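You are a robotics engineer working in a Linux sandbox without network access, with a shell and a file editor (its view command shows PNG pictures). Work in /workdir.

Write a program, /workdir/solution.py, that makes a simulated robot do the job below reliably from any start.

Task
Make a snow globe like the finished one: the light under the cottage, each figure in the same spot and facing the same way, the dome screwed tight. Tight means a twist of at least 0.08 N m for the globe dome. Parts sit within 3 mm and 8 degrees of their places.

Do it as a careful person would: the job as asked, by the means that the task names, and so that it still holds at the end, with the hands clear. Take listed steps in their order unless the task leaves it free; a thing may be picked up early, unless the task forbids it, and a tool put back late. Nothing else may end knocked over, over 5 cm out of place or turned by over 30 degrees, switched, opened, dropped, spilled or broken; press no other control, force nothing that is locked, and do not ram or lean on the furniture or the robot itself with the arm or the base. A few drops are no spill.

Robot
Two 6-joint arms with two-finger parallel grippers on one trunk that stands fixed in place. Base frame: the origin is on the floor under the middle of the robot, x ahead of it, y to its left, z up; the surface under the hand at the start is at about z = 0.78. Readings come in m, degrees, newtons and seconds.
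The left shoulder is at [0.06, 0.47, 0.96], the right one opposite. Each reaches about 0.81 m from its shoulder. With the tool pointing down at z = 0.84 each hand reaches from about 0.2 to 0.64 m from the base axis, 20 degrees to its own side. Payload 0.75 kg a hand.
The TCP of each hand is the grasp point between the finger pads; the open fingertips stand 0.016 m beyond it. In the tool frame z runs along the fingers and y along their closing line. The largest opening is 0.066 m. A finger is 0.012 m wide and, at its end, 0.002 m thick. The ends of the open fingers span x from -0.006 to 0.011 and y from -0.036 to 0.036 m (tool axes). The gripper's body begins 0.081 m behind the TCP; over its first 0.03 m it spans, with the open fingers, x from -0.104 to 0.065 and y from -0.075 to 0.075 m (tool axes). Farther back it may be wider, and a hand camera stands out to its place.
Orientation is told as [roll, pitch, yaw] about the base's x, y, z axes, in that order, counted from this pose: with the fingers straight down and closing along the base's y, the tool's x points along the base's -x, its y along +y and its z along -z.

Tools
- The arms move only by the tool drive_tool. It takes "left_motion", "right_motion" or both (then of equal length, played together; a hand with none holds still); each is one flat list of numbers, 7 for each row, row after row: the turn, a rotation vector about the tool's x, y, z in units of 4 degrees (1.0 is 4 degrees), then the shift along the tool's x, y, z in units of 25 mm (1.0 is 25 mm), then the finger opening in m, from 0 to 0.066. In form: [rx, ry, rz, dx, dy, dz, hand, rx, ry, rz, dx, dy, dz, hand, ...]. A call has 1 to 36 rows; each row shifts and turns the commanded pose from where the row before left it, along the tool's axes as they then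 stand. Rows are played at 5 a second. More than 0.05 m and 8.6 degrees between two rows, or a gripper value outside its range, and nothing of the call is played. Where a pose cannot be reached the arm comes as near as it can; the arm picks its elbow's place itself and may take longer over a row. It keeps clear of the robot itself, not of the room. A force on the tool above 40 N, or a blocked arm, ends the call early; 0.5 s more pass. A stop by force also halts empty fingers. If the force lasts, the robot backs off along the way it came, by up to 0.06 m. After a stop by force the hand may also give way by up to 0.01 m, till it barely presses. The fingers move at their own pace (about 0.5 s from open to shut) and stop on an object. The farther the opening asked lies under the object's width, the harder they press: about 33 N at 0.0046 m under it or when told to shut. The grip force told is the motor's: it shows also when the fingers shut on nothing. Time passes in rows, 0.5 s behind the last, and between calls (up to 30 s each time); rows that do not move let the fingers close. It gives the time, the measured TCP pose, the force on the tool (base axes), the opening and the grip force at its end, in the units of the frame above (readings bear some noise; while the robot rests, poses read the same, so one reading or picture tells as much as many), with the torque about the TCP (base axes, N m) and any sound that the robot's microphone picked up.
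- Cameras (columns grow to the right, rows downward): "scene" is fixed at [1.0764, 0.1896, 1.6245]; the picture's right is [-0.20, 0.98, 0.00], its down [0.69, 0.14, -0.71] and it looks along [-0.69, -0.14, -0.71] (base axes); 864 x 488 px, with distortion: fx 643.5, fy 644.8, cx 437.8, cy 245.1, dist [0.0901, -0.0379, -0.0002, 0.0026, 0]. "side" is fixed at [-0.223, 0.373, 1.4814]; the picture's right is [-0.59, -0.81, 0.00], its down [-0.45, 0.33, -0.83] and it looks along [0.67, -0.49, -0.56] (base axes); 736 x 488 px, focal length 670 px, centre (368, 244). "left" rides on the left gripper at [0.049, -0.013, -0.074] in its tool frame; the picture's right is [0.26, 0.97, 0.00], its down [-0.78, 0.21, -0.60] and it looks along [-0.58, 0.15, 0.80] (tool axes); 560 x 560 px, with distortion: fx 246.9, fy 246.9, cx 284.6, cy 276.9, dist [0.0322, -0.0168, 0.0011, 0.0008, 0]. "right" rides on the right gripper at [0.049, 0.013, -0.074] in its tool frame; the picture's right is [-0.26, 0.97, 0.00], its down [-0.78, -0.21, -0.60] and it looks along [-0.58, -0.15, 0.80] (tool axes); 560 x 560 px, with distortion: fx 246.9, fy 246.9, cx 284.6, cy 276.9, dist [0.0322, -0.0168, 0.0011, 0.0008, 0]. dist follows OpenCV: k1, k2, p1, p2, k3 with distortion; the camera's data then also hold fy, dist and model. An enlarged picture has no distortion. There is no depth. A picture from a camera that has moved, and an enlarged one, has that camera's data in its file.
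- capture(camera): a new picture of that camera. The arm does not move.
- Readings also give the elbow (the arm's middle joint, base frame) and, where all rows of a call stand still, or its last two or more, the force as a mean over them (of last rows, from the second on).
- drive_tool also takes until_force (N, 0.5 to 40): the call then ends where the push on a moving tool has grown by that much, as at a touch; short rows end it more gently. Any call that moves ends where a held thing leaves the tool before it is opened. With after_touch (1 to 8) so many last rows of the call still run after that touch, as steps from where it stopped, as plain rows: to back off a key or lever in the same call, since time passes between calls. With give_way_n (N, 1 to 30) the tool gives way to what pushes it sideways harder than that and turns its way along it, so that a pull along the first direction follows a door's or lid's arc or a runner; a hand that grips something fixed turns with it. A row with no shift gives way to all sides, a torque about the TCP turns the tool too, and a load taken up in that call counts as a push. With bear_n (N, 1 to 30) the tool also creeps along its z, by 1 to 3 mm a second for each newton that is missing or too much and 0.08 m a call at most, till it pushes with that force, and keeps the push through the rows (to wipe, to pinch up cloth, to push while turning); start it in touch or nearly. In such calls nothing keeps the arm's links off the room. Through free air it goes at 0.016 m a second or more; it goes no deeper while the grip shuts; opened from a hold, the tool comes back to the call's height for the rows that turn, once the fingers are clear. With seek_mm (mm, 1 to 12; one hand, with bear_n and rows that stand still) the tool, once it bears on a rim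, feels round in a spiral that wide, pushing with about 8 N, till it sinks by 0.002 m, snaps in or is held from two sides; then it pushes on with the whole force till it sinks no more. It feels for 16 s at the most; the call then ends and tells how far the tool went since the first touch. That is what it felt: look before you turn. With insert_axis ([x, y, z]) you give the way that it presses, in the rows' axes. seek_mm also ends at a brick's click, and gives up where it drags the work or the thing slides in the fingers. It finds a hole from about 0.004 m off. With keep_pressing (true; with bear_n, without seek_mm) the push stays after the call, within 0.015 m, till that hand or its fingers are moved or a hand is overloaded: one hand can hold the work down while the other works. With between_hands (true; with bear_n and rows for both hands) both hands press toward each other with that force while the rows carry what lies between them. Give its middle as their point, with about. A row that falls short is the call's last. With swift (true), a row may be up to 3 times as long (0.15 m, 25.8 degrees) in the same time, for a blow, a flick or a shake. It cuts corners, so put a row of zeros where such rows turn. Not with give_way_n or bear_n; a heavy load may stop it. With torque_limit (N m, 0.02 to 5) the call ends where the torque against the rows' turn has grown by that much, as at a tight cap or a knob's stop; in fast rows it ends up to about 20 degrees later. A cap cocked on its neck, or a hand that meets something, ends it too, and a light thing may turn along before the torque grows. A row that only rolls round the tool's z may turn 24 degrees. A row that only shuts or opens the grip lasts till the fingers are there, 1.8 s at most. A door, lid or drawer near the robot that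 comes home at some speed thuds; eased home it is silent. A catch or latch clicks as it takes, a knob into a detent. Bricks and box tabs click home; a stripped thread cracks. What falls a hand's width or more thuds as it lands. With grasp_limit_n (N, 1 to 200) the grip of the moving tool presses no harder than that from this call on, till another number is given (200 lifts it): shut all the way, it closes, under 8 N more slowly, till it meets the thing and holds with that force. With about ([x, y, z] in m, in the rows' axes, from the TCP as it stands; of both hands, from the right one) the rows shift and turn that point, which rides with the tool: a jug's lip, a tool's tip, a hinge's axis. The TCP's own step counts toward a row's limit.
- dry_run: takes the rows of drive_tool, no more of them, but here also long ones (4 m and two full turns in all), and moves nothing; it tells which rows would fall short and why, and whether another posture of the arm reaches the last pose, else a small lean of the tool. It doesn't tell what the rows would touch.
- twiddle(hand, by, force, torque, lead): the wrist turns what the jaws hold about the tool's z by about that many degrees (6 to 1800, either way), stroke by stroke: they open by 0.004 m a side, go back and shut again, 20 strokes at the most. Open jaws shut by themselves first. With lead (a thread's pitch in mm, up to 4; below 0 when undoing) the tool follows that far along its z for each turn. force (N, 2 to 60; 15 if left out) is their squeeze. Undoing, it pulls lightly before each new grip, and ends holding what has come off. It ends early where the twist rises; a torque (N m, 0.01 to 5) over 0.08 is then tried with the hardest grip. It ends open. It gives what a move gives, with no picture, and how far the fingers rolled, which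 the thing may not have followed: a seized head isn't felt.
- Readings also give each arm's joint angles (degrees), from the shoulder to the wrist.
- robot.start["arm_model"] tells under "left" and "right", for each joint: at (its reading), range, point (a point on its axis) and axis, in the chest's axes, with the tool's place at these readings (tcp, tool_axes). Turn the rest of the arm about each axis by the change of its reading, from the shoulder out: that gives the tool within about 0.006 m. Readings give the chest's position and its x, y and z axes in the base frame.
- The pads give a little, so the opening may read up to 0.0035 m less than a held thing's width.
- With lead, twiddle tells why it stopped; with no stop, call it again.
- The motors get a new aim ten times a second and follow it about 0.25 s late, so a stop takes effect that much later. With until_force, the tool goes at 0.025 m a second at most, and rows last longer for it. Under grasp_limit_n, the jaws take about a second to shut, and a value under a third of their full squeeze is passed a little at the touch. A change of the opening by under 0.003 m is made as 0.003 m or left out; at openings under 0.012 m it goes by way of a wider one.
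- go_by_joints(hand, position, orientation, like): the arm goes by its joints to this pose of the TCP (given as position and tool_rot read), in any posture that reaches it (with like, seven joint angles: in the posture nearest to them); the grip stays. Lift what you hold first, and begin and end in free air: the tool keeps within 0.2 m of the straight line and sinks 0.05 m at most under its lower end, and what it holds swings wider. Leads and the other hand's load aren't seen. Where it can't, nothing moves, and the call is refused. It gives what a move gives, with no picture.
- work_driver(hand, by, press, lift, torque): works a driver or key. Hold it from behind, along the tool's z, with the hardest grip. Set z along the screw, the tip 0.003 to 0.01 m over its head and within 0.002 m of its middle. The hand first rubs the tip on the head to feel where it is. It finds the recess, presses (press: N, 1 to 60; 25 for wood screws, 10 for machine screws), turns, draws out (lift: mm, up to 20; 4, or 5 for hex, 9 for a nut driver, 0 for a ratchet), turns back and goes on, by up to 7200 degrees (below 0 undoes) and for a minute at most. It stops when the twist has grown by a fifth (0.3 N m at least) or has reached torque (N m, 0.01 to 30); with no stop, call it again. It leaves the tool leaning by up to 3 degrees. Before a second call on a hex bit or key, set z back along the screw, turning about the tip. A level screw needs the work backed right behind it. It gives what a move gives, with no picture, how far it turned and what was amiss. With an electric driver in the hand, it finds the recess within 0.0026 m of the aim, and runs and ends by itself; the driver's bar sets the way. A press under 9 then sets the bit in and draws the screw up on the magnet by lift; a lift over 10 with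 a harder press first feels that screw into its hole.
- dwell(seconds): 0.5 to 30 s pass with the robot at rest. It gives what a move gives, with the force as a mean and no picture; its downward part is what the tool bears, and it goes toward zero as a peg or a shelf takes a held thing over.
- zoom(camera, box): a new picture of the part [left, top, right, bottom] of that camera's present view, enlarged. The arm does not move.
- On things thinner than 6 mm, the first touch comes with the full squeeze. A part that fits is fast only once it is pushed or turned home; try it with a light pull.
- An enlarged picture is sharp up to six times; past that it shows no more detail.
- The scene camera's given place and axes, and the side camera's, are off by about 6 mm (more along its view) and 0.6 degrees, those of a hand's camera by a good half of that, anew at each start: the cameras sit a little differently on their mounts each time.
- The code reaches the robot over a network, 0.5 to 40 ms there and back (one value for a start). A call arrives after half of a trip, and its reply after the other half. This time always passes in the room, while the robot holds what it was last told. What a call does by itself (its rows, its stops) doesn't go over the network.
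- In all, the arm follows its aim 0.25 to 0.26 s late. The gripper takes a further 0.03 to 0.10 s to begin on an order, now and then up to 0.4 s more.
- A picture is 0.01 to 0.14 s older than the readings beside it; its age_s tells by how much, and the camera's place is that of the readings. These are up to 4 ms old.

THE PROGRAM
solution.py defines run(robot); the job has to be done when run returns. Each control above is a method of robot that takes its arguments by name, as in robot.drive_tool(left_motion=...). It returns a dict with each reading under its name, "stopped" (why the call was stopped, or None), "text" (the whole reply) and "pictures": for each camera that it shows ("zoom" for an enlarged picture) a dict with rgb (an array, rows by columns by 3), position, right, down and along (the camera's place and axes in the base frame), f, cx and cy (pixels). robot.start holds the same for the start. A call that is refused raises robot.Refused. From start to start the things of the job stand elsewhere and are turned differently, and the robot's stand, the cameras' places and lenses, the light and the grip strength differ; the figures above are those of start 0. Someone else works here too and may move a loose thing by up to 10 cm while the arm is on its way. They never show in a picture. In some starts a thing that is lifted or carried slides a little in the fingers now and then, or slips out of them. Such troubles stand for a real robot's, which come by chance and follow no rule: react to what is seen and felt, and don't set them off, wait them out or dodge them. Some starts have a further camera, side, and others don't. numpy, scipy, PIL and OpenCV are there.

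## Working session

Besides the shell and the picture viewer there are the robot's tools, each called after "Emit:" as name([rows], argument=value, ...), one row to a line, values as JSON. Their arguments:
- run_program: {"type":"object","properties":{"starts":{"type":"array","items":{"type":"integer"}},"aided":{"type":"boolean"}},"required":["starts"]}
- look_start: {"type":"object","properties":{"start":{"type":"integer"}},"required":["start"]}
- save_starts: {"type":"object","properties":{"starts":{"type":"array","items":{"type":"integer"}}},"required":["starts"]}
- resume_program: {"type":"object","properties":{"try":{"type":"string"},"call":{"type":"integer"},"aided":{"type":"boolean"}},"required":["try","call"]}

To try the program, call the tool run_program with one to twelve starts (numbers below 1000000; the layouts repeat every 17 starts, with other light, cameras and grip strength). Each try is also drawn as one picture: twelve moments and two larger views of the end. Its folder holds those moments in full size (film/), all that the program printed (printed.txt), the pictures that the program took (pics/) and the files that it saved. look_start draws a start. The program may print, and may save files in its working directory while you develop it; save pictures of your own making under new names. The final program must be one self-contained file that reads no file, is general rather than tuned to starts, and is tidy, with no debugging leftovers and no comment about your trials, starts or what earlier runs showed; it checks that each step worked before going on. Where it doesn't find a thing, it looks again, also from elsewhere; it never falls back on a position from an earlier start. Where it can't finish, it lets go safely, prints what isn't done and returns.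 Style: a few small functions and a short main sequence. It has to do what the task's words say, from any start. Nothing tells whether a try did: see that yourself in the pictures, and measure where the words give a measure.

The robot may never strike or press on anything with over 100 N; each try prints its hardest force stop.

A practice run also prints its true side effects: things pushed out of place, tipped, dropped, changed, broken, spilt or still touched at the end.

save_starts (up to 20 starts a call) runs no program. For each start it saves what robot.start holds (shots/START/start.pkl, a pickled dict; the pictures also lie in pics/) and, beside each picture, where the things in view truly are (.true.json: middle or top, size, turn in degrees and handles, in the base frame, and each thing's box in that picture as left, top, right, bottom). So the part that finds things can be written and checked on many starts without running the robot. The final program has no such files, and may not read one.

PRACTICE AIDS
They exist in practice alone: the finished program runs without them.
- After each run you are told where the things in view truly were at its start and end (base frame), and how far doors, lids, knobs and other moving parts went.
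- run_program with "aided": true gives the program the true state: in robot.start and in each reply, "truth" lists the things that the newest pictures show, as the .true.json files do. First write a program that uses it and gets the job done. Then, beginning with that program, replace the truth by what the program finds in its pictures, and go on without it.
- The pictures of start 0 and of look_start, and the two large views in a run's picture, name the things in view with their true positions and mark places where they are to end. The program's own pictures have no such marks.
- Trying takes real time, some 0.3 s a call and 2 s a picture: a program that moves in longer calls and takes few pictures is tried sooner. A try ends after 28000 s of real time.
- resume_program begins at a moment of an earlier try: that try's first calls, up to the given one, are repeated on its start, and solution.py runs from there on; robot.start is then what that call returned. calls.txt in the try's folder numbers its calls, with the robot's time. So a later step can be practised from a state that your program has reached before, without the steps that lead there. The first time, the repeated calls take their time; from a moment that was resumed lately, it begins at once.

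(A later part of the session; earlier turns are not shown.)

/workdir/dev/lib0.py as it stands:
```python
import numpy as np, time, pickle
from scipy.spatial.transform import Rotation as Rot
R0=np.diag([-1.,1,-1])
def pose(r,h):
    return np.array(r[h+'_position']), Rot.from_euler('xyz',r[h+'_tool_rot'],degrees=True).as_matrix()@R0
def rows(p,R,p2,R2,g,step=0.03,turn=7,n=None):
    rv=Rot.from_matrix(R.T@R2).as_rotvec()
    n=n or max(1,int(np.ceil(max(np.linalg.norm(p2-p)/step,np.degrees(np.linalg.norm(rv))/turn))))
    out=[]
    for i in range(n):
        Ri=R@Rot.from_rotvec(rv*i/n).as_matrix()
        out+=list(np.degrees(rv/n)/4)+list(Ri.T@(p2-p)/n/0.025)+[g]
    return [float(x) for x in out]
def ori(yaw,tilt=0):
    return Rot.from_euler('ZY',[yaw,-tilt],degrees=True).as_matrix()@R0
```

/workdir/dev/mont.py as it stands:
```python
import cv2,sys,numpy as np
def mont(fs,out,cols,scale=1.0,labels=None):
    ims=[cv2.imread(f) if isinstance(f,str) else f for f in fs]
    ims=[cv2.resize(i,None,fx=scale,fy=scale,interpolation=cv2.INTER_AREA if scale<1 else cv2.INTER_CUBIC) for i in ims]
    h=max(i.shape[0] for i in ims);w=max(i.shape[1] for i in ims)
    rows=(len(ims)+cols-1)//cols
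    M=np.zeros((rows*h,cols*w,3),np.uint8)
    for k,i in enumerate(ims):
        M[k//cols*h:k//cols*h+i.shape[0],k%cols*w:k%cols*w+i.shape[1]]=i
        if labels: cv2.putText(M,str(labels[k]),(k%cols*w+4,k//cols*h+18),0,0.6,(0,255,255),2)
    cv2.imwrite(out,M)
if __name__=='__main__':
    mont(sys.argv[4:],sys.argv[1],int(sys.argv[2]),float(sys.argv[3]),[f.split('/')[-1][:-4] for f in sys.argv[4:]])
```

Emit:
run_program(starts=[0], aided=true)

```text
start 0: the program ran to its end; ended at 34 s after 50 calls; force stops 0; side effects: none; picture: runs/003_start0/film.png
truly, at the start (base frame, m): globe plinth middle [0.499, -0.135, 0.798], turned -16.0 degrees; button light middle [0.373, -0.119, 0.792], turned -84.0 degrees; toy cottage middle [0.357, -0.195, 0.8], turned 93.0 degrees; tall fir middle [0.558, 0.003, 0.818], turned -49.0 degrees; small fir middle [0.426, 0.194, 0.807], turned 72.0 degrees; toy deer middle [0.362, 0.058, 0.81], turned -93.0 degrees; toy lantern middle [0.434, 0.11, 0.819], turned -93.0 degrees; globe dome middle [0.391, -0.323, 0.85], turned 7.0 degrees; figure board middle [0.397, 0.056, 0.788], turned -93.0 degrees; finished snow globe middle [0.399, -0.497, 0.863], turned -85.0 degrees; soft dusting brush middle [0.574, -0.41, 0.785], turned -87.0 degrees; flat paintbrush middle [0.609, -0.4, 0.785], turned -82.0 degrees; small sorting dish middle [0.675, -0.29, 0.793], turned -90.0 degrees; paste spatula middle [0.726, -0.106, 0.787], turned -147.0 degrees; fox card middle [0.629, 0.277, 0.781], turned -48.0 degrees; clear wrapper middle [0.637, -0.028, 0.785], its own corners [[0.603, -0.024, 0.78], [0.611, -0.049, 0.78], [0.67, -0.025, 0.78], [0.665, -0.011, 0.781]], 72% lying open
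truly, at the end (base frame, m): globe plinth middle [0.499, -0.135, 0.798], turned -16.0 degrees; button light middle [0.373, -0.119, 0.792], turned -84.0 degrees; toy cottage middle [0.357, -0.195, 0.8], turned 93.0 degrees; tall fir middle [0.558, 0.003, 0.818], turned -49.0 degrees; small fir middle [0.426, 0.194, 0.807], turned 72.0 degrees; toy deer middle [0.362, 0.058, 0.81], turned -93.0 degrees; toy lantern middle [0.434, 0.11, 0.819], turned -93.0 degrees; globe dome middle [0.391, -0.323, 0.85], turned 7.0 degrees; clear wrapper middle [0.637, -0.028, 0.785], its own corners [[0.603, -0.024, 0.78], [0.611, -0.049, 0.78], [0.67, -0.025, 0.78], [0.665, -0.011, 0.781]], 72% lying open; paste spatula middle [0.726, -0.106, 0.787], turned -147.0 degrees; figure board middle [0.397, 0.056, 0.788], turned -93.0 degrees; fine paintbrush middle [0.7, -0.05, 0.783], turned 23.0 degrees; small sorting dish middle [0.675, -0.29, 0.793], turned -90.0 degrees; flat paintbrush middle [0.609, -0.4, 0.785], turned -82.0 degrees; soft dusting brush middle [0.574, -0.41, 0.785], turned -87.0 degrees; snow paint jar lid middle [0.78, -0.3, 0.838], turned -130.0 degrees
 [0.3, -0.2, 36.9] [-12.2, -8.1, -1.3] [0.11, -0.17, -0.04] [37.6, 46.4, 0.0, 54.4, 0.3, 79.1, 0.6] None [] 0.46
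step4 -1 22.9 [0.4989, -0.1325, 0.8679] [0.3, -0.2, 36.9] [-4.8, -3.9, 0.9] [0.03, -0.06, -0.03] [37.5, 46.4, 0.0, 54.4, 0.3, 79.1, 0.5] None [] 0.46
step4 -1 23.6 [0.4994, -0.133, 0.8679] [0.3, -0.2, 36.9] [-12.4, -9.0, -1.4] [0.11, -0.23, -0.03] [37.4, 46.4, 0.0, 54.4, 0.3, 79.1, 0.4] None [] 0.46
step5 1 24.3 [0.4995, -0.1333, 0.868] [0.3, -0.2, 36.9] [2.9, 2.3, 3.1] [-0.24, 0.26, -0.04] [37.4, 46.4, 0.0, 54.4, 0.3, 79.1, 0.4] None [] 0.46
step5 1 25.1 [0.5, -0.1332, 0.8678] [0.3, -0.3, 36.9] [6.7, 5.0, 3.5] [-0.25, 0.31, -0.03] [37.3, 46.4, 0.0, 54.4, 0.3, 78.9, 0.3] None [] 0.46
step5 1 25.8 [0.5002, -0.1332, 0.8674] [0.3, -0.3, 36.9] [1.8, 0.6, 4.1] [-0.24, 0.29, -0.02] [37.3, 46.4, 0.0, 54.4, 0.3, 78.9, 0.3] None [] 0.46
step5 1 26.5 [0.5002, -0.1333, 0.8673] [0.3, -0.3, 36.9] [0.3, 1.2, 4.2] [-0.22, 0.26, -0.01] [37.3, 46.4, 0.0, 54.4, 0.3, 78.9, 0.3] None [] 0.77
step5 1 27.2 [0.5003, -0.1332, 0.8671] [0.3, -0.4, 36.9] [-4.9, -2.8, 2.6] [-0.21, 0.26, -0.04] [37.3, 46.4, 0.0, 54.4, 0.3, 78.8, 0.3] None [] 0.44
step5 1 28.0 [0.5009, -0.1329, 0.8666] [0.3, -0.6, 36.9] [4.2, 3.9, 5.3] [-0.2, 0.26, 0.0] [37.3, 46.5, 0.0, 54.5, 0.3, 78.5, 0.3] None [] 0.44
step5 -1 28.7 [0.5008, -0.133, 0.8664] [0.3, -0.6, 36.9] [-0.6, 0.5, 2.0] [-0.1, 0.09, -0.01] [37.3, 46.5, 0.0, 54.5, 0.3, 78.5, 0.3] None [] 0.45
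step5 -1 29.4 [0.5008, -0.1331, 0.8662] [0.3, -0.5, 36.9] [0.0, 0.1, 3.5] [0.01, -0.02, -0.02] [37.3, 46.5, 0.0, 54.5, 0.3, 78.5, 0.3] None [] 0.46
step5 -1 30.2 [0.5004, -0.1334, 0.8661] [0.3, -0.4, 36.9] [-9.2, -7.0, -0.8] [0.19, -0.3, 0.02] [37.3, 46.5, 0.0, 54.5, 0.3, 78.6, 0.3] None [] 0.45
step5 -1 30.9 [0.5003, -0.1337, 0.8661] [0.3, -0.3, 36.9] [-3.7, -2.6, 0.3] [0.22, -0.33, -0.01] [37.3, 46.5, 0.0, 54.5, 0.3, 78.7, 0.3] None [] 0.44
step5 -1 31.6 [0.5001, -0.1339, 0.8661] [0.3, -0.2, 36.9] [-4.3, -2.6, -0.8] [0.18, -0.29, 0.01] [37.3, 46.5, 0.0, 54.5, 0.3, 78.8, 0.3] None [] 0.78
step5 -1 32.4 [0.4995, -0.1343, 0.866] [0.3, 0.0, 36.9] [-14.5, -10.4, -1.9] [0.17, -0.29, -0.03] [37.3, 46.5, 0.0, 54.5, 0.3, 79.0, 0.3] None [] 0.47
shut 33.5 [0.4993, -0.1347, 0.8662] [0.2, 0.1, 36.9] [-6.0, -6.3, -0.8] [-0.05, 0.21, 0.03] [37.3, 46.5, 0.0, 54.5, 0.2, 79.2, 0.3] None [] 0.72
right hand would fall short: row 1 (row 1: the arm is stretched; short by 0.158 m and 0.0 degrees; no clear posture reaches the last pose from here) 0.09360885620117188
```

```bash
cd /workdir; d=$(ls -d runs/* | tail -1); ls $d $d/pics | head -40; cat $d/printed.txt
```

```text
runs/003_start0:
calls.txt
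film
film.png
last.pkl
pics
printed.txt
solution.py

runs/003_start0/pics:
000_left.json
000_left.png
000_right.json
000_right.png
000_scene.json
000_scene.png
000_side.json
000_side.png
004_right.json
004_right.png
009_right.json
009_right.png
010_zoom.json
010_zoom.png
053_right.json
053_right.png
054_scene.json
054_scene.png
055_side.json
055_side.png
/workdir/runs/003_start0 ['.link', 'solution.py', 'printed.txt', 'pics'] True
target [ 0.499 -0.135  0.87 ]
move 2.2 [0.4975, -0.1353, 0.8719] [-0.1, 0.0, 37.0] [-21.0, -15.5, -2.7] [0.12, -0.29, -0.03] [37.5, 45.6, 0.0, 55.0, -0.1, 79.4, 0.5] None [] 1.29
time: 2.2
left_position: [0.3305, 0.1275, 1.0312]
left_tool_rot: [0.6, 0.5, -0.1]
left_ft_force: [-2.6, 4.0, -2.8]
left_torque: [-0.22, -0.2, -0.01]
left_grip_width: 0.066
left_finger_force: 0.1
left_joint angles: [51.7, 15.9, 0.0, 74.4, 0.0, 90.6, 51.6]
left_elbow: [0.146, 0.361, 1.2321]
right_position: [0.4975, -0.1353, 0.8719]
right_tool_rot: [-0.1, 0.0, 37.0]
right_ft_force: [-21.0, -15.5, -2.7]
right_torque: [0.12, -0.29, -0.03]
right_grip_width: 0.066
right_finger_force: 0.1
right_joint angles: [37.5, 45.6, 0.0, 55.0, -0.1, 79.4, 0.5]
right_elbow: [0.263, -0.3141, 1.1271]
right joints allow a turn about the tool's z of: [170.0, -170.0]
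chest position: [0.0001, 0.0001, 0.9599]
chest axes: [[1.0, 0.0, 0.0], [0.0, 1.0, 0.0], [0.0, 0.0, 1.0]]
zero 2.9 [0.4984, -0.1352, 0.8721] [-0.1, 0.0, 37.0] [-22.1, -15.9, -1.8] [0.18, -0.3, -0.02] [37.4, 45.9, 0.0, 54.6, -0.1, 79.5, 0.4] None [] 0.44
zero 3.6 [0.4986, -0.1351, 0.8721] [-0.1, -0.1, 37.0] [-20.7, -14.8, -2.5] [0.17, -0.24, 0.02] [37.4, 45.9, 0.0, 54.6, -0.1, 79.6, 0.4] None [] 0.46
taken 0.8649473190307617
corr 4.4 [0.4986, -0.1352, 0.8709] [-0.1, 0.1, 37.0] [-18.7, -12.8, 0.1] [-0.04, -0.05, -0.02] [37.4, 46.0, 0.0, 54.5, -0.1, 79.6, 0.4] None [] 0.48
corr 5.1 [0.4992, -0.1351, 0.8693] [-0.1, 0.2, 37.0] [-20.8, -13.9, -0.9] [-0.08, 0.04, -0.01] [37.4, 46.3, 0.0, 54.3, -0.1, 79.6, 0.3] None [] 0.47
corr 5.9 [0.4989, -0.1346, 0.8692] [0.3, 0.1, 37.0] [-10.2, -8.3, 1.4] [-0.29, 0.27, -0.06] [37.3, 46.3, 0.0, 54.3, 0.3, 79.5, 0.2] None [] 0.8
step3 1 6.7 [0.499, -0.1345, 0.8691] [0.3, 0.1, 37.0] [-0.8, -0.3, 1.7] [-0.27, 0.2, 0.0] [37.3, 46.3, 0.0, 54.3, 0.3, 79.5, 0.2] None [] 0.49
step3 1 7.4 [0.4994, -0.1342, 0.8686] [0.3, 0.0, 37.0] [9.3, 8.0, 4.0] [-0.25, 0.19, -0.02] [37.3, 46.3, 0.0, 54.4, 0.3, 79.3, 0.2] None [] 0.49
step3 1 8.1 [0.4981, -0.1352, 0.8652] [0.3, 0.2, 37.0] [12.8, 10.2, 3.2] [-0.25, 0.23, -0.02] [37.3, 46.3, 0.0, 55.0, 0.3, 78.9, 0.2] None [] 0.49
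step3 1 8.8 [0.4972, -0.1358, 0.8637] [0.3, 0.5, 37.0] [14.1, 11.8, 2.9] [-0.28, 0.24, 0.0] [37.3, 46.3, 0.0, 55.3, 0.3, 78.8, 0.2] None [] 0.48
step3 1 9.6 [0.4956, -0.1371, 0.8607] [0.3, 0.8, 37.0] [16.3, 13.4, 1.0] [-0.3, 0.23, 0.01] [37.3, 46.3, 0.0, 56.0, 0.3, 78.5, 0.2] None [] 0.47
step3 1 10.3 [0.4948, -0.1379, 0.859] [0.3, 1.0, 37.0] [17.2, 14.4, -0.1] [-0.29, 0.25, 0.02] [37.3, 46.3, 0.0, 56.3, 0.3, 78.4, 0.2] None [] 0.47
step3 -1 11.1 [0.4947, -0.1379, 0.8589] [0.3, 1.0, 37.0] [1.5, 2.1, -2.2] [-0.11, -0.04, 0.0] [37.3, 46.3, 0.0, 56.4, 0.3, 78.4, 0.2] None [] 0.83
step3 -1 11.8 [0.4948, -0.1379, 0.859] [0.3, 1.0, 36.9] [1.5, 1.6, -1.0] [-0.07, -0.02, 0.0] [37.3, 46.3, 0.0, 56.4, 0.3, 78.4, 0.2] None [] 0.45
step3 -1 12.5 [0.4953, -0.1376, 0.8601] [0.3, 0.9, 36.9] [-13.3, -10.1, -5.2] [0.15, -0.24, -0.01] [37.3, 46.3, 0.0, 56.1, 0.3, 78.5, 0.2] None [] 0.48
step3 -1 13.2 [0.4971, -0.1364, 0.8626] [0.3, 0.5, 36.9] [-17.0, -12.0, -3.8] [0.19, -0.3, -0.02] [37.3, 46.3, 0.0, 55.6, 0.3, 78.6, 0.2] None [] 0.47
step3 -1 14.1 [0.4988, -0.1353, 0.8661] [0.3, 0.1, 36.9] [-18.3, -13.1, -3.2] [0.2, -0.33, 0.01] [37.3, 46.3, 0.0, 54.9, 0.3, 78.9, 0.2] None [] 0.5
step3 -1 14.8 [0.4989, -0.1352, 0.8662] [0.3, 0.1, 36.9] [-16.3, -11.6, -2.0] [0.14, -0.26, 0.02] [37.3, 46.3, 0.0, 54.9, 0.3, 78.9, 0.2] None [] 0.46
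step4 1 15.5 [0.4992, -0.1346, 0.8673] [0.3, 0.0, 36.9] [-20.2, -16.3, -3.0] [0.19, -0.31, 0.02] [37.3, 46.3, 0.0, 54.7, 0.3, 79.0, 0.2] None [] 0.47
step4 1 16.3 [0.499, -0.134, 0.8674] [0.3, -0.1, 37.0] [-17.9, -13.9, -1.4] [0.07, -0.14, 0.04] [37.3, 46.3, 0.0, 54.6, 0.3, 79.0, 0.3] None [] 0.83
step4 1 17.0 [0.4986, -0.1332, 0.8677] [0.3, -0.1, 36.9] [-19.4, -15.1, -2.2] [0.15, -0.23, 0.04] [37.4, 46.3, 0.0, 54.6, 0.3, 79.1, 0.3] None [] 0.48
step4 1 17.7 [0.4984, -0.1326, 0.8676] [0.3, -0.1, 37.0] [-20.1, -15.3, -2.5] [0.17, -0.28, 0.03] [37.5, 46.3, 0.0, 54.6, 0.3, 79.1, 0.4] None [] 0.48
step4 1 18.5 [0.4981, -0.132, 0.868] [0.3, -0.1, 37.0] [-20.7, -16.0, -2.4] [0.2, -0.28, 0.01] [37.6, 46.3, 0.0, 54.5, 0.3, 79.1, 0.5] None [] 0.47
step4 1 19.2 [0.4972, -0.1307, 0.8678] [0.3, -0.2, 37.0] [-10.6, -9.2, -0.5] [0.13, -0.16, 0.03] [37.7, 46.3, 0.0, 54.5, 0.3, 79.1, 0.6] None [] 0.46
step4 -1 19.9 [0.4972, -0.1306, 0.8679] [0.3, -0.2, 37.0] [-10.5, -9.5, 0.0] [0.15, -0.2, 0.01] [37.7, 46.4, 0.0, 54.4, 0.3, 79.1, 0.6] None [] 0.48
step4 -1 20.7 [0.4973, -0.1306, 0.8679] [0.3, -0.2, 37.0] [-4.9, -3.4, 0.4] [0.03, -0.1, 0.03] [37.7, 46.4, 0.0, 54.4, 0.3, 79.1, 0.6] None [] 0.47
step4 -1 21.4 [0.4973, -0.1307, 0.8678] [0.3, -0.2, 37.0] [0.4, 1.9, 2.2] [-0.07, 0.07, -0.01] [37.7, 46.4, 0.0, 54.4, 0.3, 79.1, 0.6] None [] 0.81
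step4 -1 22.1 [0.4977, -0.1312, 0.8678] [0.3, -0.2, 36.9] [-12.2, -8.1, -1.3] [0.11, -0.17, -0.04] [37.6, 46.4, 0.0, 54.4, 0.3, 79.1, 0.6] None [] 0.46
step4 -1 22.9 [0.4989, -0.1325, 0.8679] [0.3, -0.2, 36.9] [-4.8, -3.9, 0.9] [0.03, -0.06, -0.03] [37.5, 46.4, 0.0, 54.4, 0.3, 79.1, 0.5] None [] 0.46
step4 -1 23.6 [0.4994, -0.133, 0.8679] [0.3, -0.2, 36.9] [-12.4, -9.0, -1.4] [0.11, -0.23, -0.03] [37.4, 46.4, 0.0, 54.4, 0.3, 79.1, 0.4] None [] 0.46
step5 1 24.3 [0.4995, -0.1333, 0.868] [0.3, -0.2, 36.9] [2.9, 2.3, 3.1] [-0.24, 0.26, -0.04] [37.4, 46.4, 0.0, 54.4, 0.3, 79.1, 0.4] None [] 0.46
step5 1 25.1 [0.5, -0.1332, 0.8678] [0.3, -0.3, 36.9] [6.7, 5.0, 3.5] [-0.25, 0.31, -0.03] [37.3, 46.4, 0.0, 54.4, 0.3, 78.9, 0.3] None [] 0.46
step5 1 25.8 [0.5002, -0.1332, 0.8674] [0.3, -0.3, 36.9] [1.8, 0.6, 4.1] [-0.24, 0.29, -0.02] [37.3, 46.4, 0.0, 54.4, 0.3, 78.9, 0.3] None [] 0.46
step5 1 26.5 [0.5002, -0.1333, 0.8673] [0.3, -0.3, 36.9] [0.3, 1.2, 4.2] [-0.22, 0.26, -0.01] [37.3, 46.4, 0.0, 54.4, 0.3, 78.9, 0.3] None [] 0.77
step5 1 27.2 [0.5003, -0.1332, 0.8671] [0.3, -0.4, 36.9] [-4.9, -2.8, 2.6] [-0.21, 0.26, -0.04] [37.3, 46.4, 0.0, 54.4, 0.3, 78.8, 0.3] None [] 0.44
step5 1 28.0 [0.5009, -0.1329, 0.8666] [0.3, -0.6, 36.9] [4.2, 3.9, 5.3] [-0.2, 0.26, 0.0] [37.3, 46.5, 0.0, 54.5, 0.3, 78.5, 0.3] None [] 0.44
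step5 -1 28.7 [0.5008, -0.133, 0.8664] [0.3, -0.6, 36.9] [-0.6, 0.5, 2.0] [-0.1, 0.09, -0.01] [37.3, 46.5, 0.0, 54.5, 0.3, 78.5, 0.3] None [] 0.45
step5 -1 29.4 [0.5008, -0.1331, 0.8662] [0.3, -0.5, 36.9] [0.0, 0.1, 3.5] [0.01, -0.02, -0.02] [37.3, 46.5, 0.0, 54.5, 0.3, 78.5, 0.3] None [] 0.46
step5 -1 30.2 [0.5004, -0.1334, 0.8661] [0.3, -0.4, 36.9] [-9.2, -7.0, -0.8] [0.19, -0.3, 0.02] [37.3, 46.5, 0.0, 54.5, 0.3, 78.6, 0.3] None [] 0.45
step5 -1 30.9 [0.5003, -0.1337, 0.8661] [0.3, -0.3, 36.9] [-3.7, -2.6, 0.3] [0.22, -0.33, -0.01] [37.3, 46.5, 0.0, 54.5, 0.3, 78.7, 0.3] None [] 0.44
step5 -1 31.6 [0.5001, -0.1339, 0.8661] [0.3, -0.2, 36.9] [-4.3, -2.6, -0.8] [0.18, -0.29, 0.01] [37.3, 46.5, 0.0, 54.5, 0.3, 78.8, 0.3] None [] 0.78
step5 -1 32.4 [0.4995, -0.1343, 0.866] [0.3, 0.0, 36.9] [-14.5, -10.4, -1.9] [0.17, -0.29, -0.03] [37.3, 46.5, 0.0, 54.5, 0.3, 79.0, 0.3] None [] 0.47
shut 33.5 [0.4993, -0.1347, 0.8662] [0.2, 0.1, 36.9] [-6.0, -6.3, -0.8] [-0.05, 0.21, 0.03] [37.3, 46.5, 0.0, 54.5, 0.2, 79.2, 0.3] None [] 0.72
right hand would fall short: row 1 (row 1: the arm is stretched; short by 0.158 m and 0.0 degrees; no clear posture reaches the last pose from here) 0.09360885620117188
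```

```bash
cd /workdir/dev; d=../runs/003_start0/pics; python3 mont.py m1.png 3 1 $d/009_right.png $d/010_zoom.png $d/053_right.png; cat $d/010_zoom.json; tail -8 $d/../calls.txt
```

```text
{"position": [0.4519, -0.1534, 0.9433], "right": [-0.377, 0.9262, 0.0044], "down": [0.7472, 0.3014, 0.5923], "along": [0.5473, 0.2266, -0.8057], "f": 556.7, "cx": 279.4, "cy": 328.8, "age_s": 0.128}43 30.9 s drive_tool
44 31.6 s drive_tool
45 32.4 s drive_tool
46 33.5 s drive_tool
47 33.5 s capture
48 33.6 s capture
49 33.6 s capture
50 33.6 s dry_run
```

View /workdir/dev/m1.png

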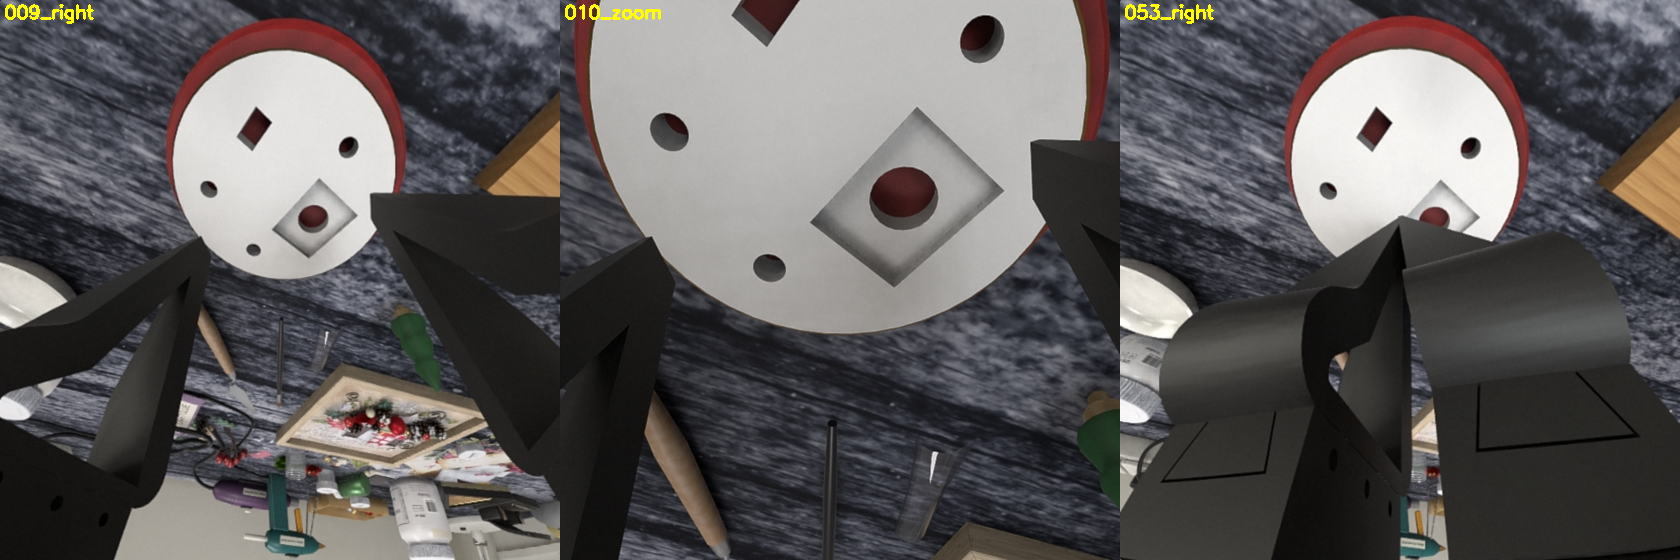

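```bash
cd /workdir/dev; cat > cam0.py <<'E'
import json,cv2,numpy as np
def load(f):
    p=json.load(open(f+'.json'))
    for k in ('position','right','down','along','dist'):
        if k in p: p[k]=np.array(p[k],float)
    p['rgb']=cv2.imread(f+'.png')[:,:,::-1].copy()
    return p
def proj(p,X):
    d=np.asarray(X)-p['position']
    z=d@p['along'];x=d@p['right']/z;y=d@p['down']/z
    if 'dist' in p:
        k1,k2,p1,p2,k3=p['dist'];r=x*x+y*y;g=1+k1*r+k2*r*r
        x,y=x*g+2*p1*x*y+p2*(r+2*x*x),y*g+p1*(r+2*y*y)+2*p2*x*y
    return np.stack([p['cx']+p['f']*x,p['cy']+p.get('fy',p['f'])*y],-1)
def rect(p,o,ex,ey,xr,yr,s=10):
    xs=np.arange(xr[0]*s,xr[1]*s)/s/1000;ys=np.arange(yr[1]*s,yr[0]*s,-1)/s/1000
    X=np.array(o)+xs[None,:,None]*np.array(ex)+ys[:,None,None]*np.array(ey)
    uv=proj(p,X).astype(np.float32)
    return cv2.remap(p['rgb'][:,:,::-1].copy(),uv[...,0],uv[...,1],cv2.INTER_CUBIC)
def grid(im,xr,yr,s,step=5):
    im=im.copy();o=im.copy()
    for x in range(int(np.ceil(xr[0]/step))*step,xr[1],step):
        cv2.line(o,(int((x-xr[0])*s),0),(int((x-xr[0])*s),im.shape[0]),(0,255,255),1)
    for y in range(int(np.ceil(yr[0]/step))*step,yr[1],step):
        cv2.line(o,(0,int((yr[1]-y)*s)),(im.shape[1],int((yr[1]-y)*s)),(0,255,255),1)
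    im=cv2.addWeighted(im,.7,o,.3,0)
    for x in range(int(np.ceil(xr[0]/step))*step,xr[1],step):
        if x%10==0 or s>12: cv2.putText(im,str(x),(int((x-xr[0])*s)+2,12),0,.4,(255,0,255),1)
    for y in range(int(np.ceil(yr[0]/step))*step,yr[1],step):
        if y%10==0 or s>12: cv2.putText(im,str(y),(2,int((yr[1]-y)*s)-2),0,.4,(255,0,255),1)
    return im
E
python3 -c "
from cam0 import *
from mont import mont
a=np.radians(-16);ex=[np.cos(a),np.sin(a),0];ey=[-np.sin(a),np.cos(a),0]
ims=[]
for f in ['../runs/002_start0/pics/001_zoom','../runs/002_start0/pics/010_zoom']:
    p=load(f)
    ims.append(grid(rect(p,[.499,-.135,.816],ex,ey,(-70,70),(-70,70),6),(-70,70),(-70,70),6,10))
mont(ims,'m1.png',2)
"
```

```text
(no output)
```

View /workdir/dev/m1.png

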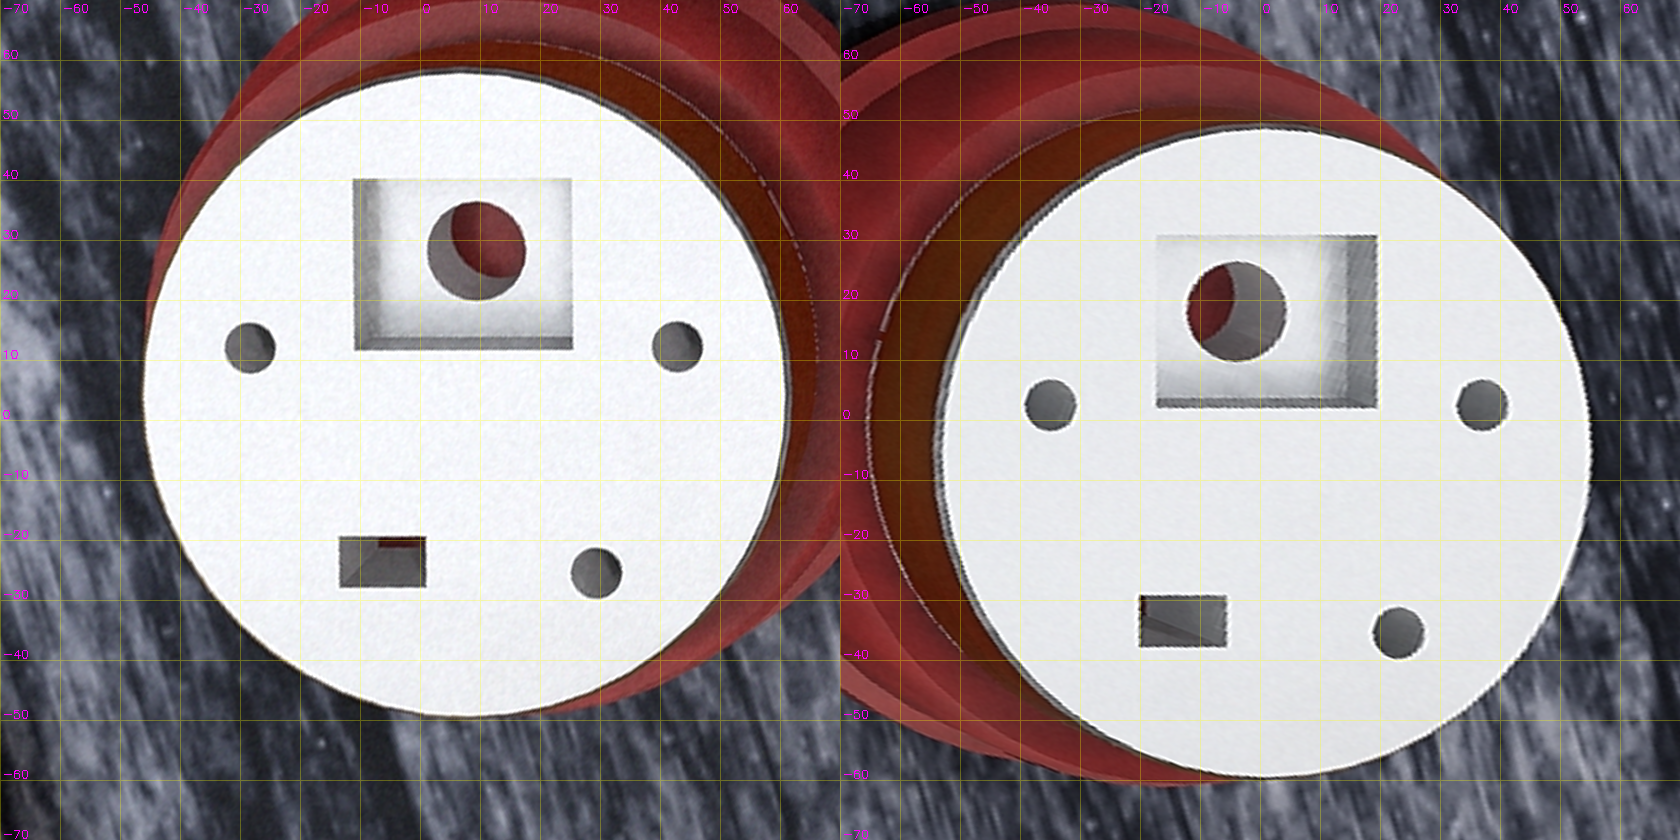

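```bash
cd /workdir; cat >> dev/lib0.py <<'E'
def proj(p,X):
    d=np.asarray(X)-p['position']
    z=d@p['along'];x=d@p['right']/z;y=d@p['down']/z
    if 'dist' in p:
        k1,k2,p1,p2,k3=p['dist'];r=x*x+y*y;g=1+k1*r+k2*r*r
        x,y=x*g+2*p1*x*y+p2*(r+2*x*x),y*g+p1*(r+2*y*y)+2*p2*x*y
    return np.stack([p['cx']+p['f']*x,p['cy']+p.get('fy',p['f'])*y],-1)
E
cat > solution.py <<'E'
import sys,os
sys.path.insert(0,'/workdir/dev')
from lib0 import *
def run(robot):
    r=robot.start
    T={t['name']:t for t in r['truth']}
    cmd={h:pose(r,h) for h in ('left','right')}
    def go(h,p,R,g=0.066):
        mo=rows(*cmd[h],np.array(p),R,g); cmd[h]=(np.array(p),R)
        r=robot.drive_tool(**{h+'_motion':mo+[0,0,0,0,0,0,g]*2})
        print(h,p,r[h+'_position'],r[h+'_tool_rot'],r['stopped'])
    def look(h,n,half):
        p=robot.capture(camera=h)['pictures'][h]
        u,v=proj(p,T[n]['centre'])
        robot.zoom(camera=h,box=[int(u-half),int(v-half),int(u+half),int(v+half)])
    def view(h,n,yaw,d,z,half,tilt=60):
        c=np.array(T[n]['centre']);a=np.radians(yaw)
        p=c-d*np.array([np.cos(a),np.sin(a),0]);p[2]=0.98
        go(h,p,ori(yaw,tilt));p[2]=z;go(h,p,ori(yaw,tilt))
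        look(h,n,half);p[2]=0.98;go(h,p,ori(yaw,tilt))
    if T['tall fir']['centre'][1]>0.2:
        view('left','tall fir',-30,0.04,0.86,90)
        view('left','toy lantern',-80,0.04,0.875,90)
        view('left','toy cottage',-20,0.04,0.90,70)
        view('left','toy deer',-20,0.03,0.87,70,45)
    else:
        view('left','small fir',-30,0.04,0.85,80)
        go('left',[0.33,0.3,1.0],ori(-30))
        view('right','button light',60,0.02,0.90,50,20)
        go('right',[0.3,-0.25,1.05],ori(0))
        for y in (-30,10):
            c=np.array(T['finished snow globe']['centre']);a=np.radians(y)
            p=c-0.09*np.array([np.cos(a),np.sin(a),0]);p[2]=0.98
            go('right',p,ori(y));look('right','finished snow globe',100)
        c=np.array(T['globe dome']['centre']);c[2]=0.98
        go('right',c,ori(25));look('right','globe dome',140)
E
```

```text
(no output)
```

Emit:
run_program(starts=[0,3], aided=true)

```text
start 0: the program ran to its end; ended at 26 s after 21 calls; force stops 0; side effects: none; picture: runs/004_start0/film.png
truly, at the start (base frame, m): globe plinth middle [0.499, -0.135, 0.798], turned -16.0 degrees; button light middle [0.373, -0.119, 0.792], turned -84.0 degrees; toy cottage middle [0.357, -0.195, 0.8], turned 93.0 degrees; tall fir middle [0.558, 0.003, 0.818], turned -49.0 degrees; small fir middle [0.426, 0.194, 0.807], turned 72.0 degrees; toy deer middle [0.362, 0.058, 0.81], turned -93.0 degrees; toy lantern middle [0.434, 0.11, 0.819], turned -93.0 degrees; globe dome middle [0.391, -0.323, 0.85], turned 7.0 degrees; figure board middle [0.397, 0.056, 0.788], turned -93.0 degrees; finished snow globe middle [0.399, -0.497, 0.863], turned -85.0 degrees; soft dusting brush middle [0.574, -0.41, 0.785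], turned -87.0 degrees; flat paintbrush middle [0.609, -0.4, 0.785], turned -82.0 degrees; small sorting dish middle [0.675, -0.29, 0.793], turned -90.0 degrees; paste spatula middle [0.726, -0.106, 0.787], turned -147.0 degrees; fox card middle [0.629, 0.277, 0.781], turned -48.0 degrees; clear wrapper middle [0.637, -0.028, 0.785], its own corners [[0.603, -0.024, 0.78], [0.611, -0.049, 0.78], [0.67, -0.025, 0.78], [0.665, -0.011, 0.781]], 72% lying open
truly, at the end (base frame, m): globe plinth middle [0.499, -0.135, 0.798], turned -16.0 degrees; button light middle [0.373, -0.119, 0.792], turned -84.0 degrees; toy cottage middle [0.357, -0.195, 0.8], turned 93.0 degrees; tall fir middle [0.558, 0.003, 0.818], turned -49.0 degrees; small fir middle [0.426, 0.194, 0.807], turned 72.0 degrees; toy deer middle [0.362, 0.058, 0.81], turned -93.0 degrees; toy lantern middle [0.434, 0.11, 0.819], turned -93.0 degrees; globe dome middle [0.391, -0.323, 0.85], turned 7.0 degrees; finished snow globe middle [0.399, -0.497, 0.863], turned -85.0 degrees; soft dusting brush middle [0.574, -0.41, 0.785], turned -87.0 degrees; flat paintbrush middle [0.609, -0.4, 0.785], turned -82.0 degrees; figure board middle [0.397, 0.056, 0.788], turned -93.0 degrees; small sorting dish middle [0.675, -0.29, 0.793], turned -90.0 degrees; fox card middle [0.629, 0.277, 0.781], turned -48.0 degrees; paper hat cutout middle [0.626, 0.378, 0.781], turned 101.0 degrees; frosted paper sprig middle [0.654, 0.301, 0.78], turned 45.0 degrees
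left [0.39135898 0.214      0.98      ] [0.392, 0.211, 0.9795] [-0.4, -60.1, -29.8] None
left [0.39135898 0.214      0.85      ] [0.3942, 0.2101, 0.8575] [-0.8, -60.9, -29.4] None
left [0.39135898 0.214      0.98      ] [0.389, 0.2159, 0.9722] [0.1, -59.0, -30.1] None
left [0.33, 0.3, 1.0] [0.3274, 0.3008, 1.0015] [-0.3, -0.2, -29.9] None
right [ 0.363      -0.13632051  0.98      ] [0.365, -0.137, 0.9859] [-0.4, -20.7, 59.8] None
right [ 0.363      -0.13632051  0.9       ] [0.3647, -0.1359, 0.9074] [-0.4, -20.6, 60.1] None
right [ 0.363      -0.13632051  0.98      ] [0.3626, -0.1381, 0.9657] [0.3, -18.1, 59.9] None
right [0.3, -0.25, 1.05] [0.2996, -0.2491, 1.0424] [-0.6, 0.7, 0.1] None
right [ 0.32105771 -0.452       0.98      ] [0.3224, -0.4501, 0.978] [0.4, 0.6, -30.2] None
right [ 0.3103673  -0.51262834  0.98      ] [0.313, -0.5105, 0.9763] [0.9, 0.0, 9.7] None
right [ 0.391 -0.323  0.98 ] [0.3882, -0.3234, 0.9807] [0.5, -0.4, 24.8] None

start 3: the program crashed; ended at 17 s after 14 calls; force stops 0; side effects: none; picture: runs/004_start3/film.png
truly, at the start (base frame, m): globe plinth middle [0.365, -0.176, 0.798], turned 180.0 degrees; button light middle [0.481, -0.04, 0.792], turned 101.0 degrees; toy cottage middle [0.472, 0.112, 0.8], turned -68.0 degrees; tall fir middle [0.409, 0.251, 0.818], turned -139.0 degrees; small fir middle [0.461, -0.266, 0.807], turned -163.0 degrees; toy deer middle [0.312, 0.027, 0.81], turned -88.0 degrees; toy lantern middle [0.38, 0.085, 0.819], turned -88.0 degrees; globe dome middle [0.345, -0.337, 0.85], turned -13.0 degrees; figure board middle [0.347, 0.029, 0.788], turned -88.0 degrees; finished snow globe middle [0.327, -0.503, 0.863], turned -85.0 degrees; soft dusting brush middle [0.524, -0.41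, 0.785], turned -87.0 degrees; clear wrapper middle [0.587, -0.028, 0.785], its own corners [[0.553, -0.024, 0.78], [0.561, -0.048, 0.78], [0.62, -0.025, 0.78], [0.615, -0.011, 0.781]], 72% lying open; flat paintbrush middle [0.559, -0.4, 0.785], turned -82.0 degrees; small sorting dish middle [0.625, -0.29, 0.793], turned -90.0 degrees; paste spatula middle [0.676, -0.106, 0.787], turned -147.0 degrees; fox card middle [0.579, 0.277, 0.781], turned -48.0 degrees
truly, at the end (base frame, m): globe plinth middle [0.365, -0.176, 0.798], turned 180.0 degrees; button light middle [0.481, -0.04, 0.792], turned 101.0 degrees; toy cottage middle [0.472, 0.112, 0.8], turned -68.0 degrees; tall fir middle [0.409, 0.251, 0.818], turned -139.0 degrees; small fir middle [0.461, -0.266, 0.807], turned -163.0 degrees; toy deer middle [0.312, 0.027, 0.81], turned -88.0 degrees; toy lantern middle [0.38, 0.085, 0.819], turned -88.0 degrees; globe dome middle [0.345, -0.337, 0.85], turned -13.0 degrees; figure board middle [0.347, 0.029, 0.788], turned -88.0 degrees; clear wrapper middle [0.587, -0.028, 0.785], its own corners [[0.553, -0.024, 0.78], [0.561, -0.048, 0.78], [0.62, -0.025, 0.78], [0.615, -0.011, 0.781]], 72% lying open; fox card middle [0.579, 0.277, 0.781], turned -48.0 degrees; fine paintbrush middle [0.65, -0.05, 0.783], turned 23.0 degrees; paper deer cutout middle [0.627, 0.282, 0.781], turned 23.0 degrees; frosted paper sprig middle [0.604, 0.301, 0.78], turned 45.0 degrees; Christmas frame middle [0.707, 0.122, 0.794], turned -86.0 degrees; paper leaf middle [0.636, 0.285, 0.78], turned 85.0 degrees
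left [0.37435898 0.271      0.98      ] [0.3735, 0.2541, 0.9817] [-2.7, -55.4, -25.4] None
left [0.37435898 0.271      0.86      ] [0.3675, 0.2564, 0.8703] [-3.0, -56.7, -25.0] None
left [0.37435898 0.271      0.98      ] [0.3715, 0.2567, 0.9753] [-2.1, -54.5, -25.8] None
left [0.37305407 0.12439231 0.98      ] [0.3755, 0.1115, 0.9856] [-7.4, -58.4, -71.2] None
left [0.37305407 0.12439231 0.875     ] [0.3722, 0.11, 0.8852] [-6.2, -58.9, -72.2] None
left [0.37305407 0.12439231 0.98      ] [0.3742, 0.1107, 0.9685] [-9.3, -56.8, -69.8] None
left [0.4344123  0.12568081 0.98      ] [0.4361, 0.1158, 0.9795] [-0.9, -55.7, -17.4] None
left [0.4344123  0.12568081 0.9       ] [0.435, 0.1134, 0.9071] [-2.2, -56.3, -16.1] None
Traceback (most recent call last):
  File "solution.py", line 24, in run
    view('left','toy cottage',-20,0.04,0.90,70)
    ~~~~^^^^^^^^^^^^^^^^^^^^^^^^^^^^^^^^^^^^^^^
  File "solution.py", line 20, in view
    look(h,n,half);p[2]=0.98;go(h,p,ori(yaw,tilt))
    ~~~~^^^^^^^^^^
  File "solution.py", line 15, in look
    robot.zoom(camera=h,box=[int(u-half),int(v-half),int(u+half),int(v+half)])
    ~~~~~~~~~~^^^^^^^^^^^^^^^^^^^^^^^^^^^^^^^^^^^^^^^^^^^^^^^^^^^^^^^^^^^^^^^^
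Refused: -14 is not a number from 0 to 560
```

```bash
cd /workdir/dev; ls ../runs/00[45]*/pics/*zoom.png; python3 mont.py m1.png 3 1 ../runs/00[45]*/pics/*zoom.png
```

```text
../runs/004_start0/pics/005_zoom.png
../runs/004_start0/pics/012_zoom.png
../runs/004_start0/pics/019_zoom.png
../runs/004_start0/pics/022_zoom.png
../runs/004_start0/pics/025_zoom.png
../runs/004_start3/pics/004_zoom.png
../runs/004_start3/pics/010_zoom.png
```

View /workdir/dev/m1.png

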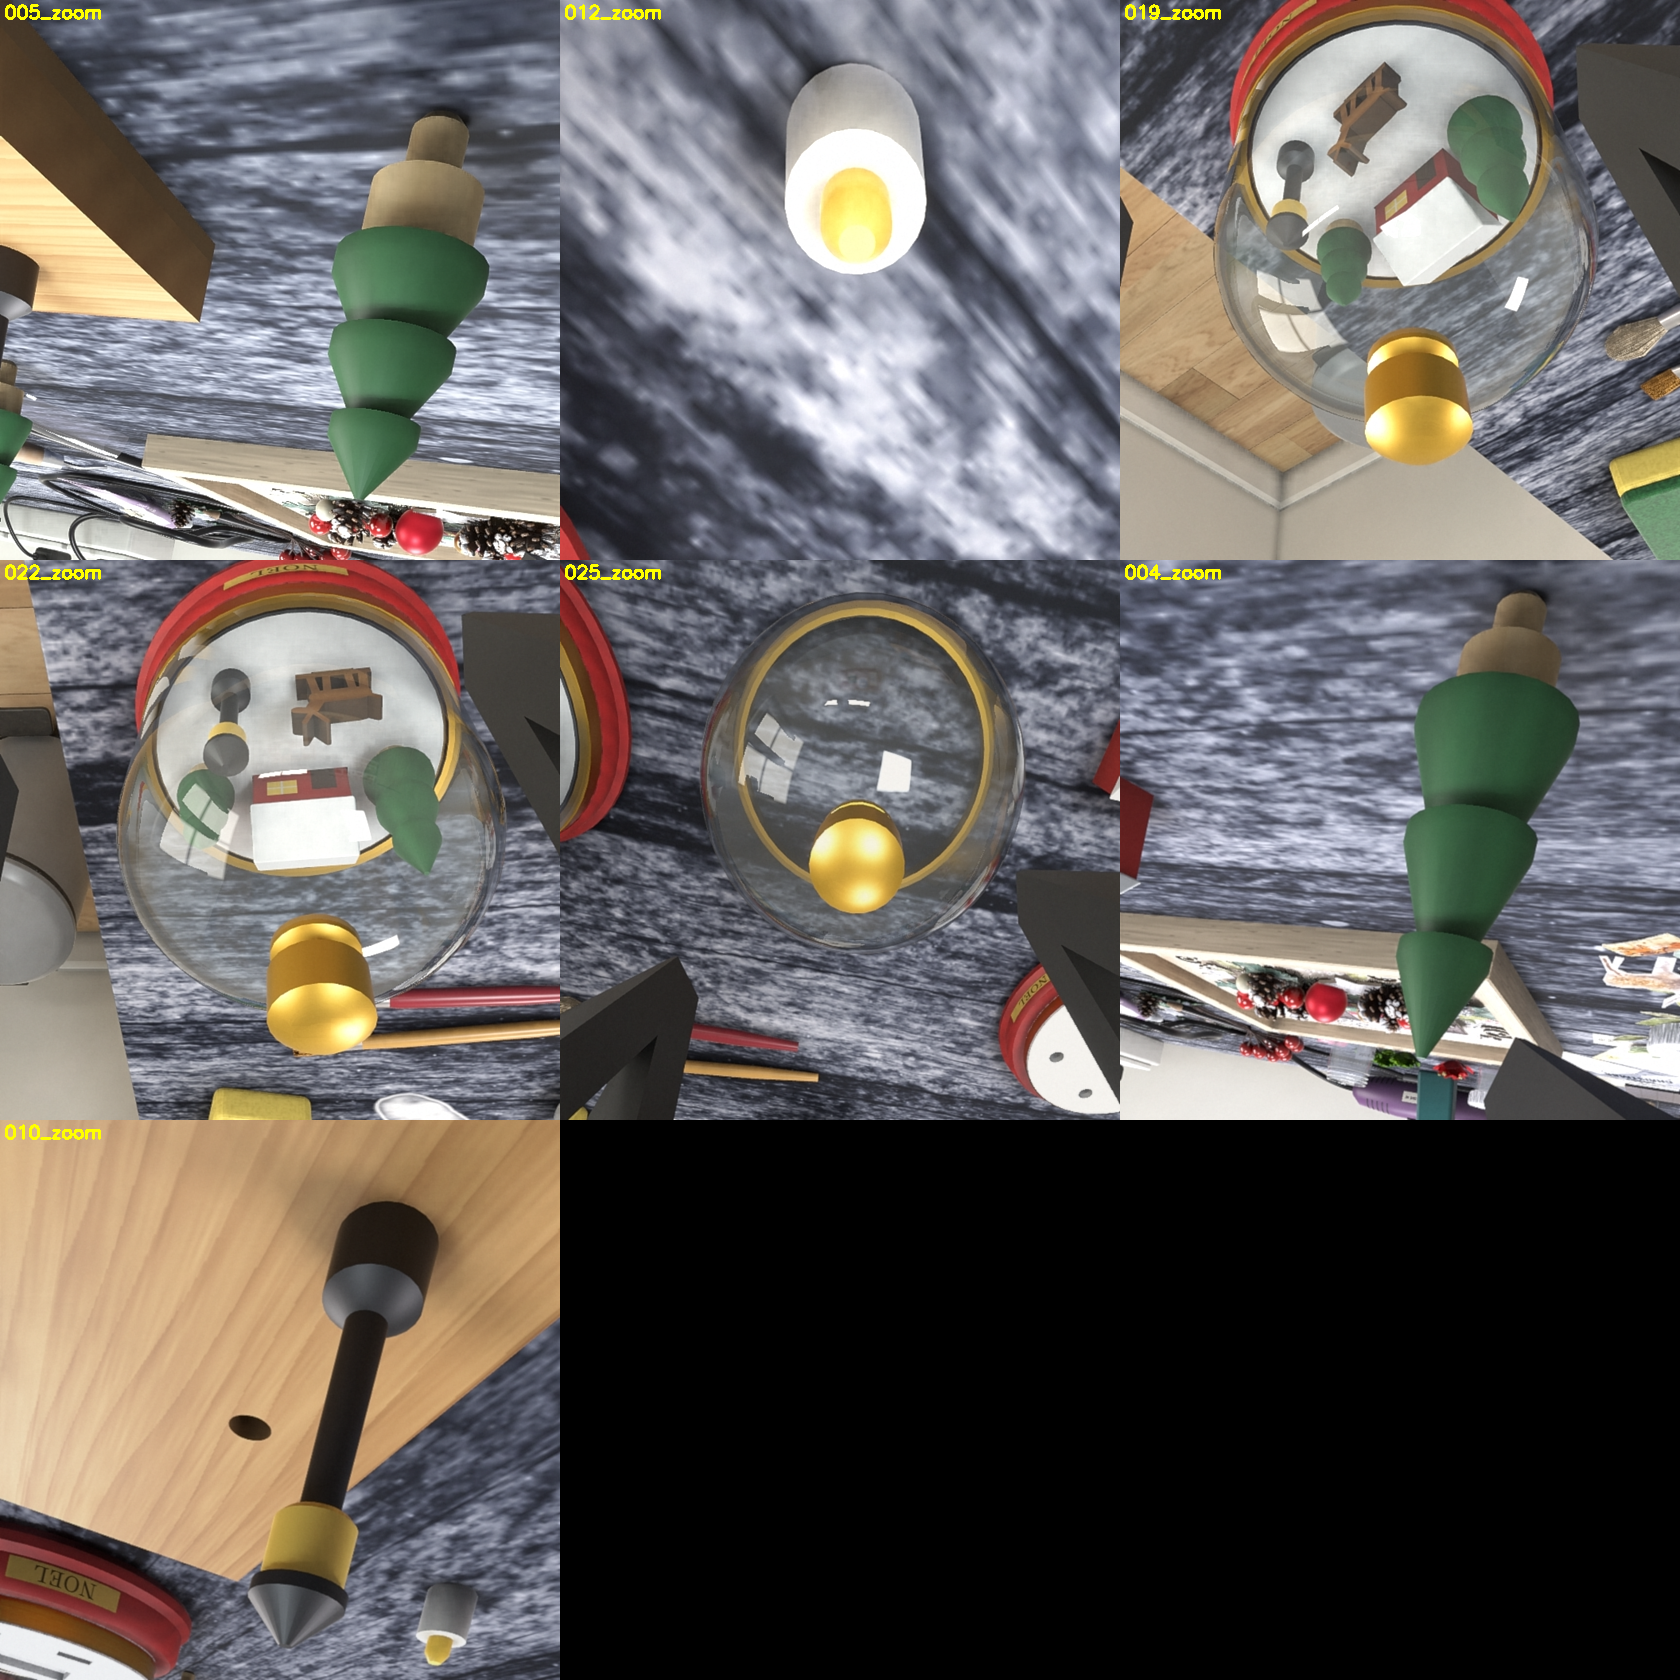

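```bash
cd /workdir/dev; python3 -c "
from cam0 import *
from mont import mont
import glob,re
G={}
for i in range(17):
    for f in glob.glob(f'../shots/{i}/pics/*.true.json'):
        for t in json.load(open(f))['things']:
            if t['name']=='globe dome': D=t
            if t['name']=='finished snow globe': G[i]=t['centre']
    if i not in G: G[i]=[D['centre'][0]+.01,D['centre'][1]-.17,.863]
ims=[];lab=[]
for i in range(17):
  for c in ('scene','side'):
    p=load(f'../shots/{i}/pics/000_{c}')
    u,v=proj(p,np.array(G[i])-[0,0,.02]);r=.075*p['f']/np.linalg.norm(p['position']-G[i])
    M=np.array([[r/130,0,u-r],[0,r/130,v-r]])
    ims.append(cv2.warpAffine(p['rgb'][:,:,::-1],M,(260,260),flags=cv2.INTER_CUBIC|cv2.WARP_INVERSE_MAP));lab.append(i)
mont(ims,'m1.png',8,1,lab)
"
```

```text
(no output)
```

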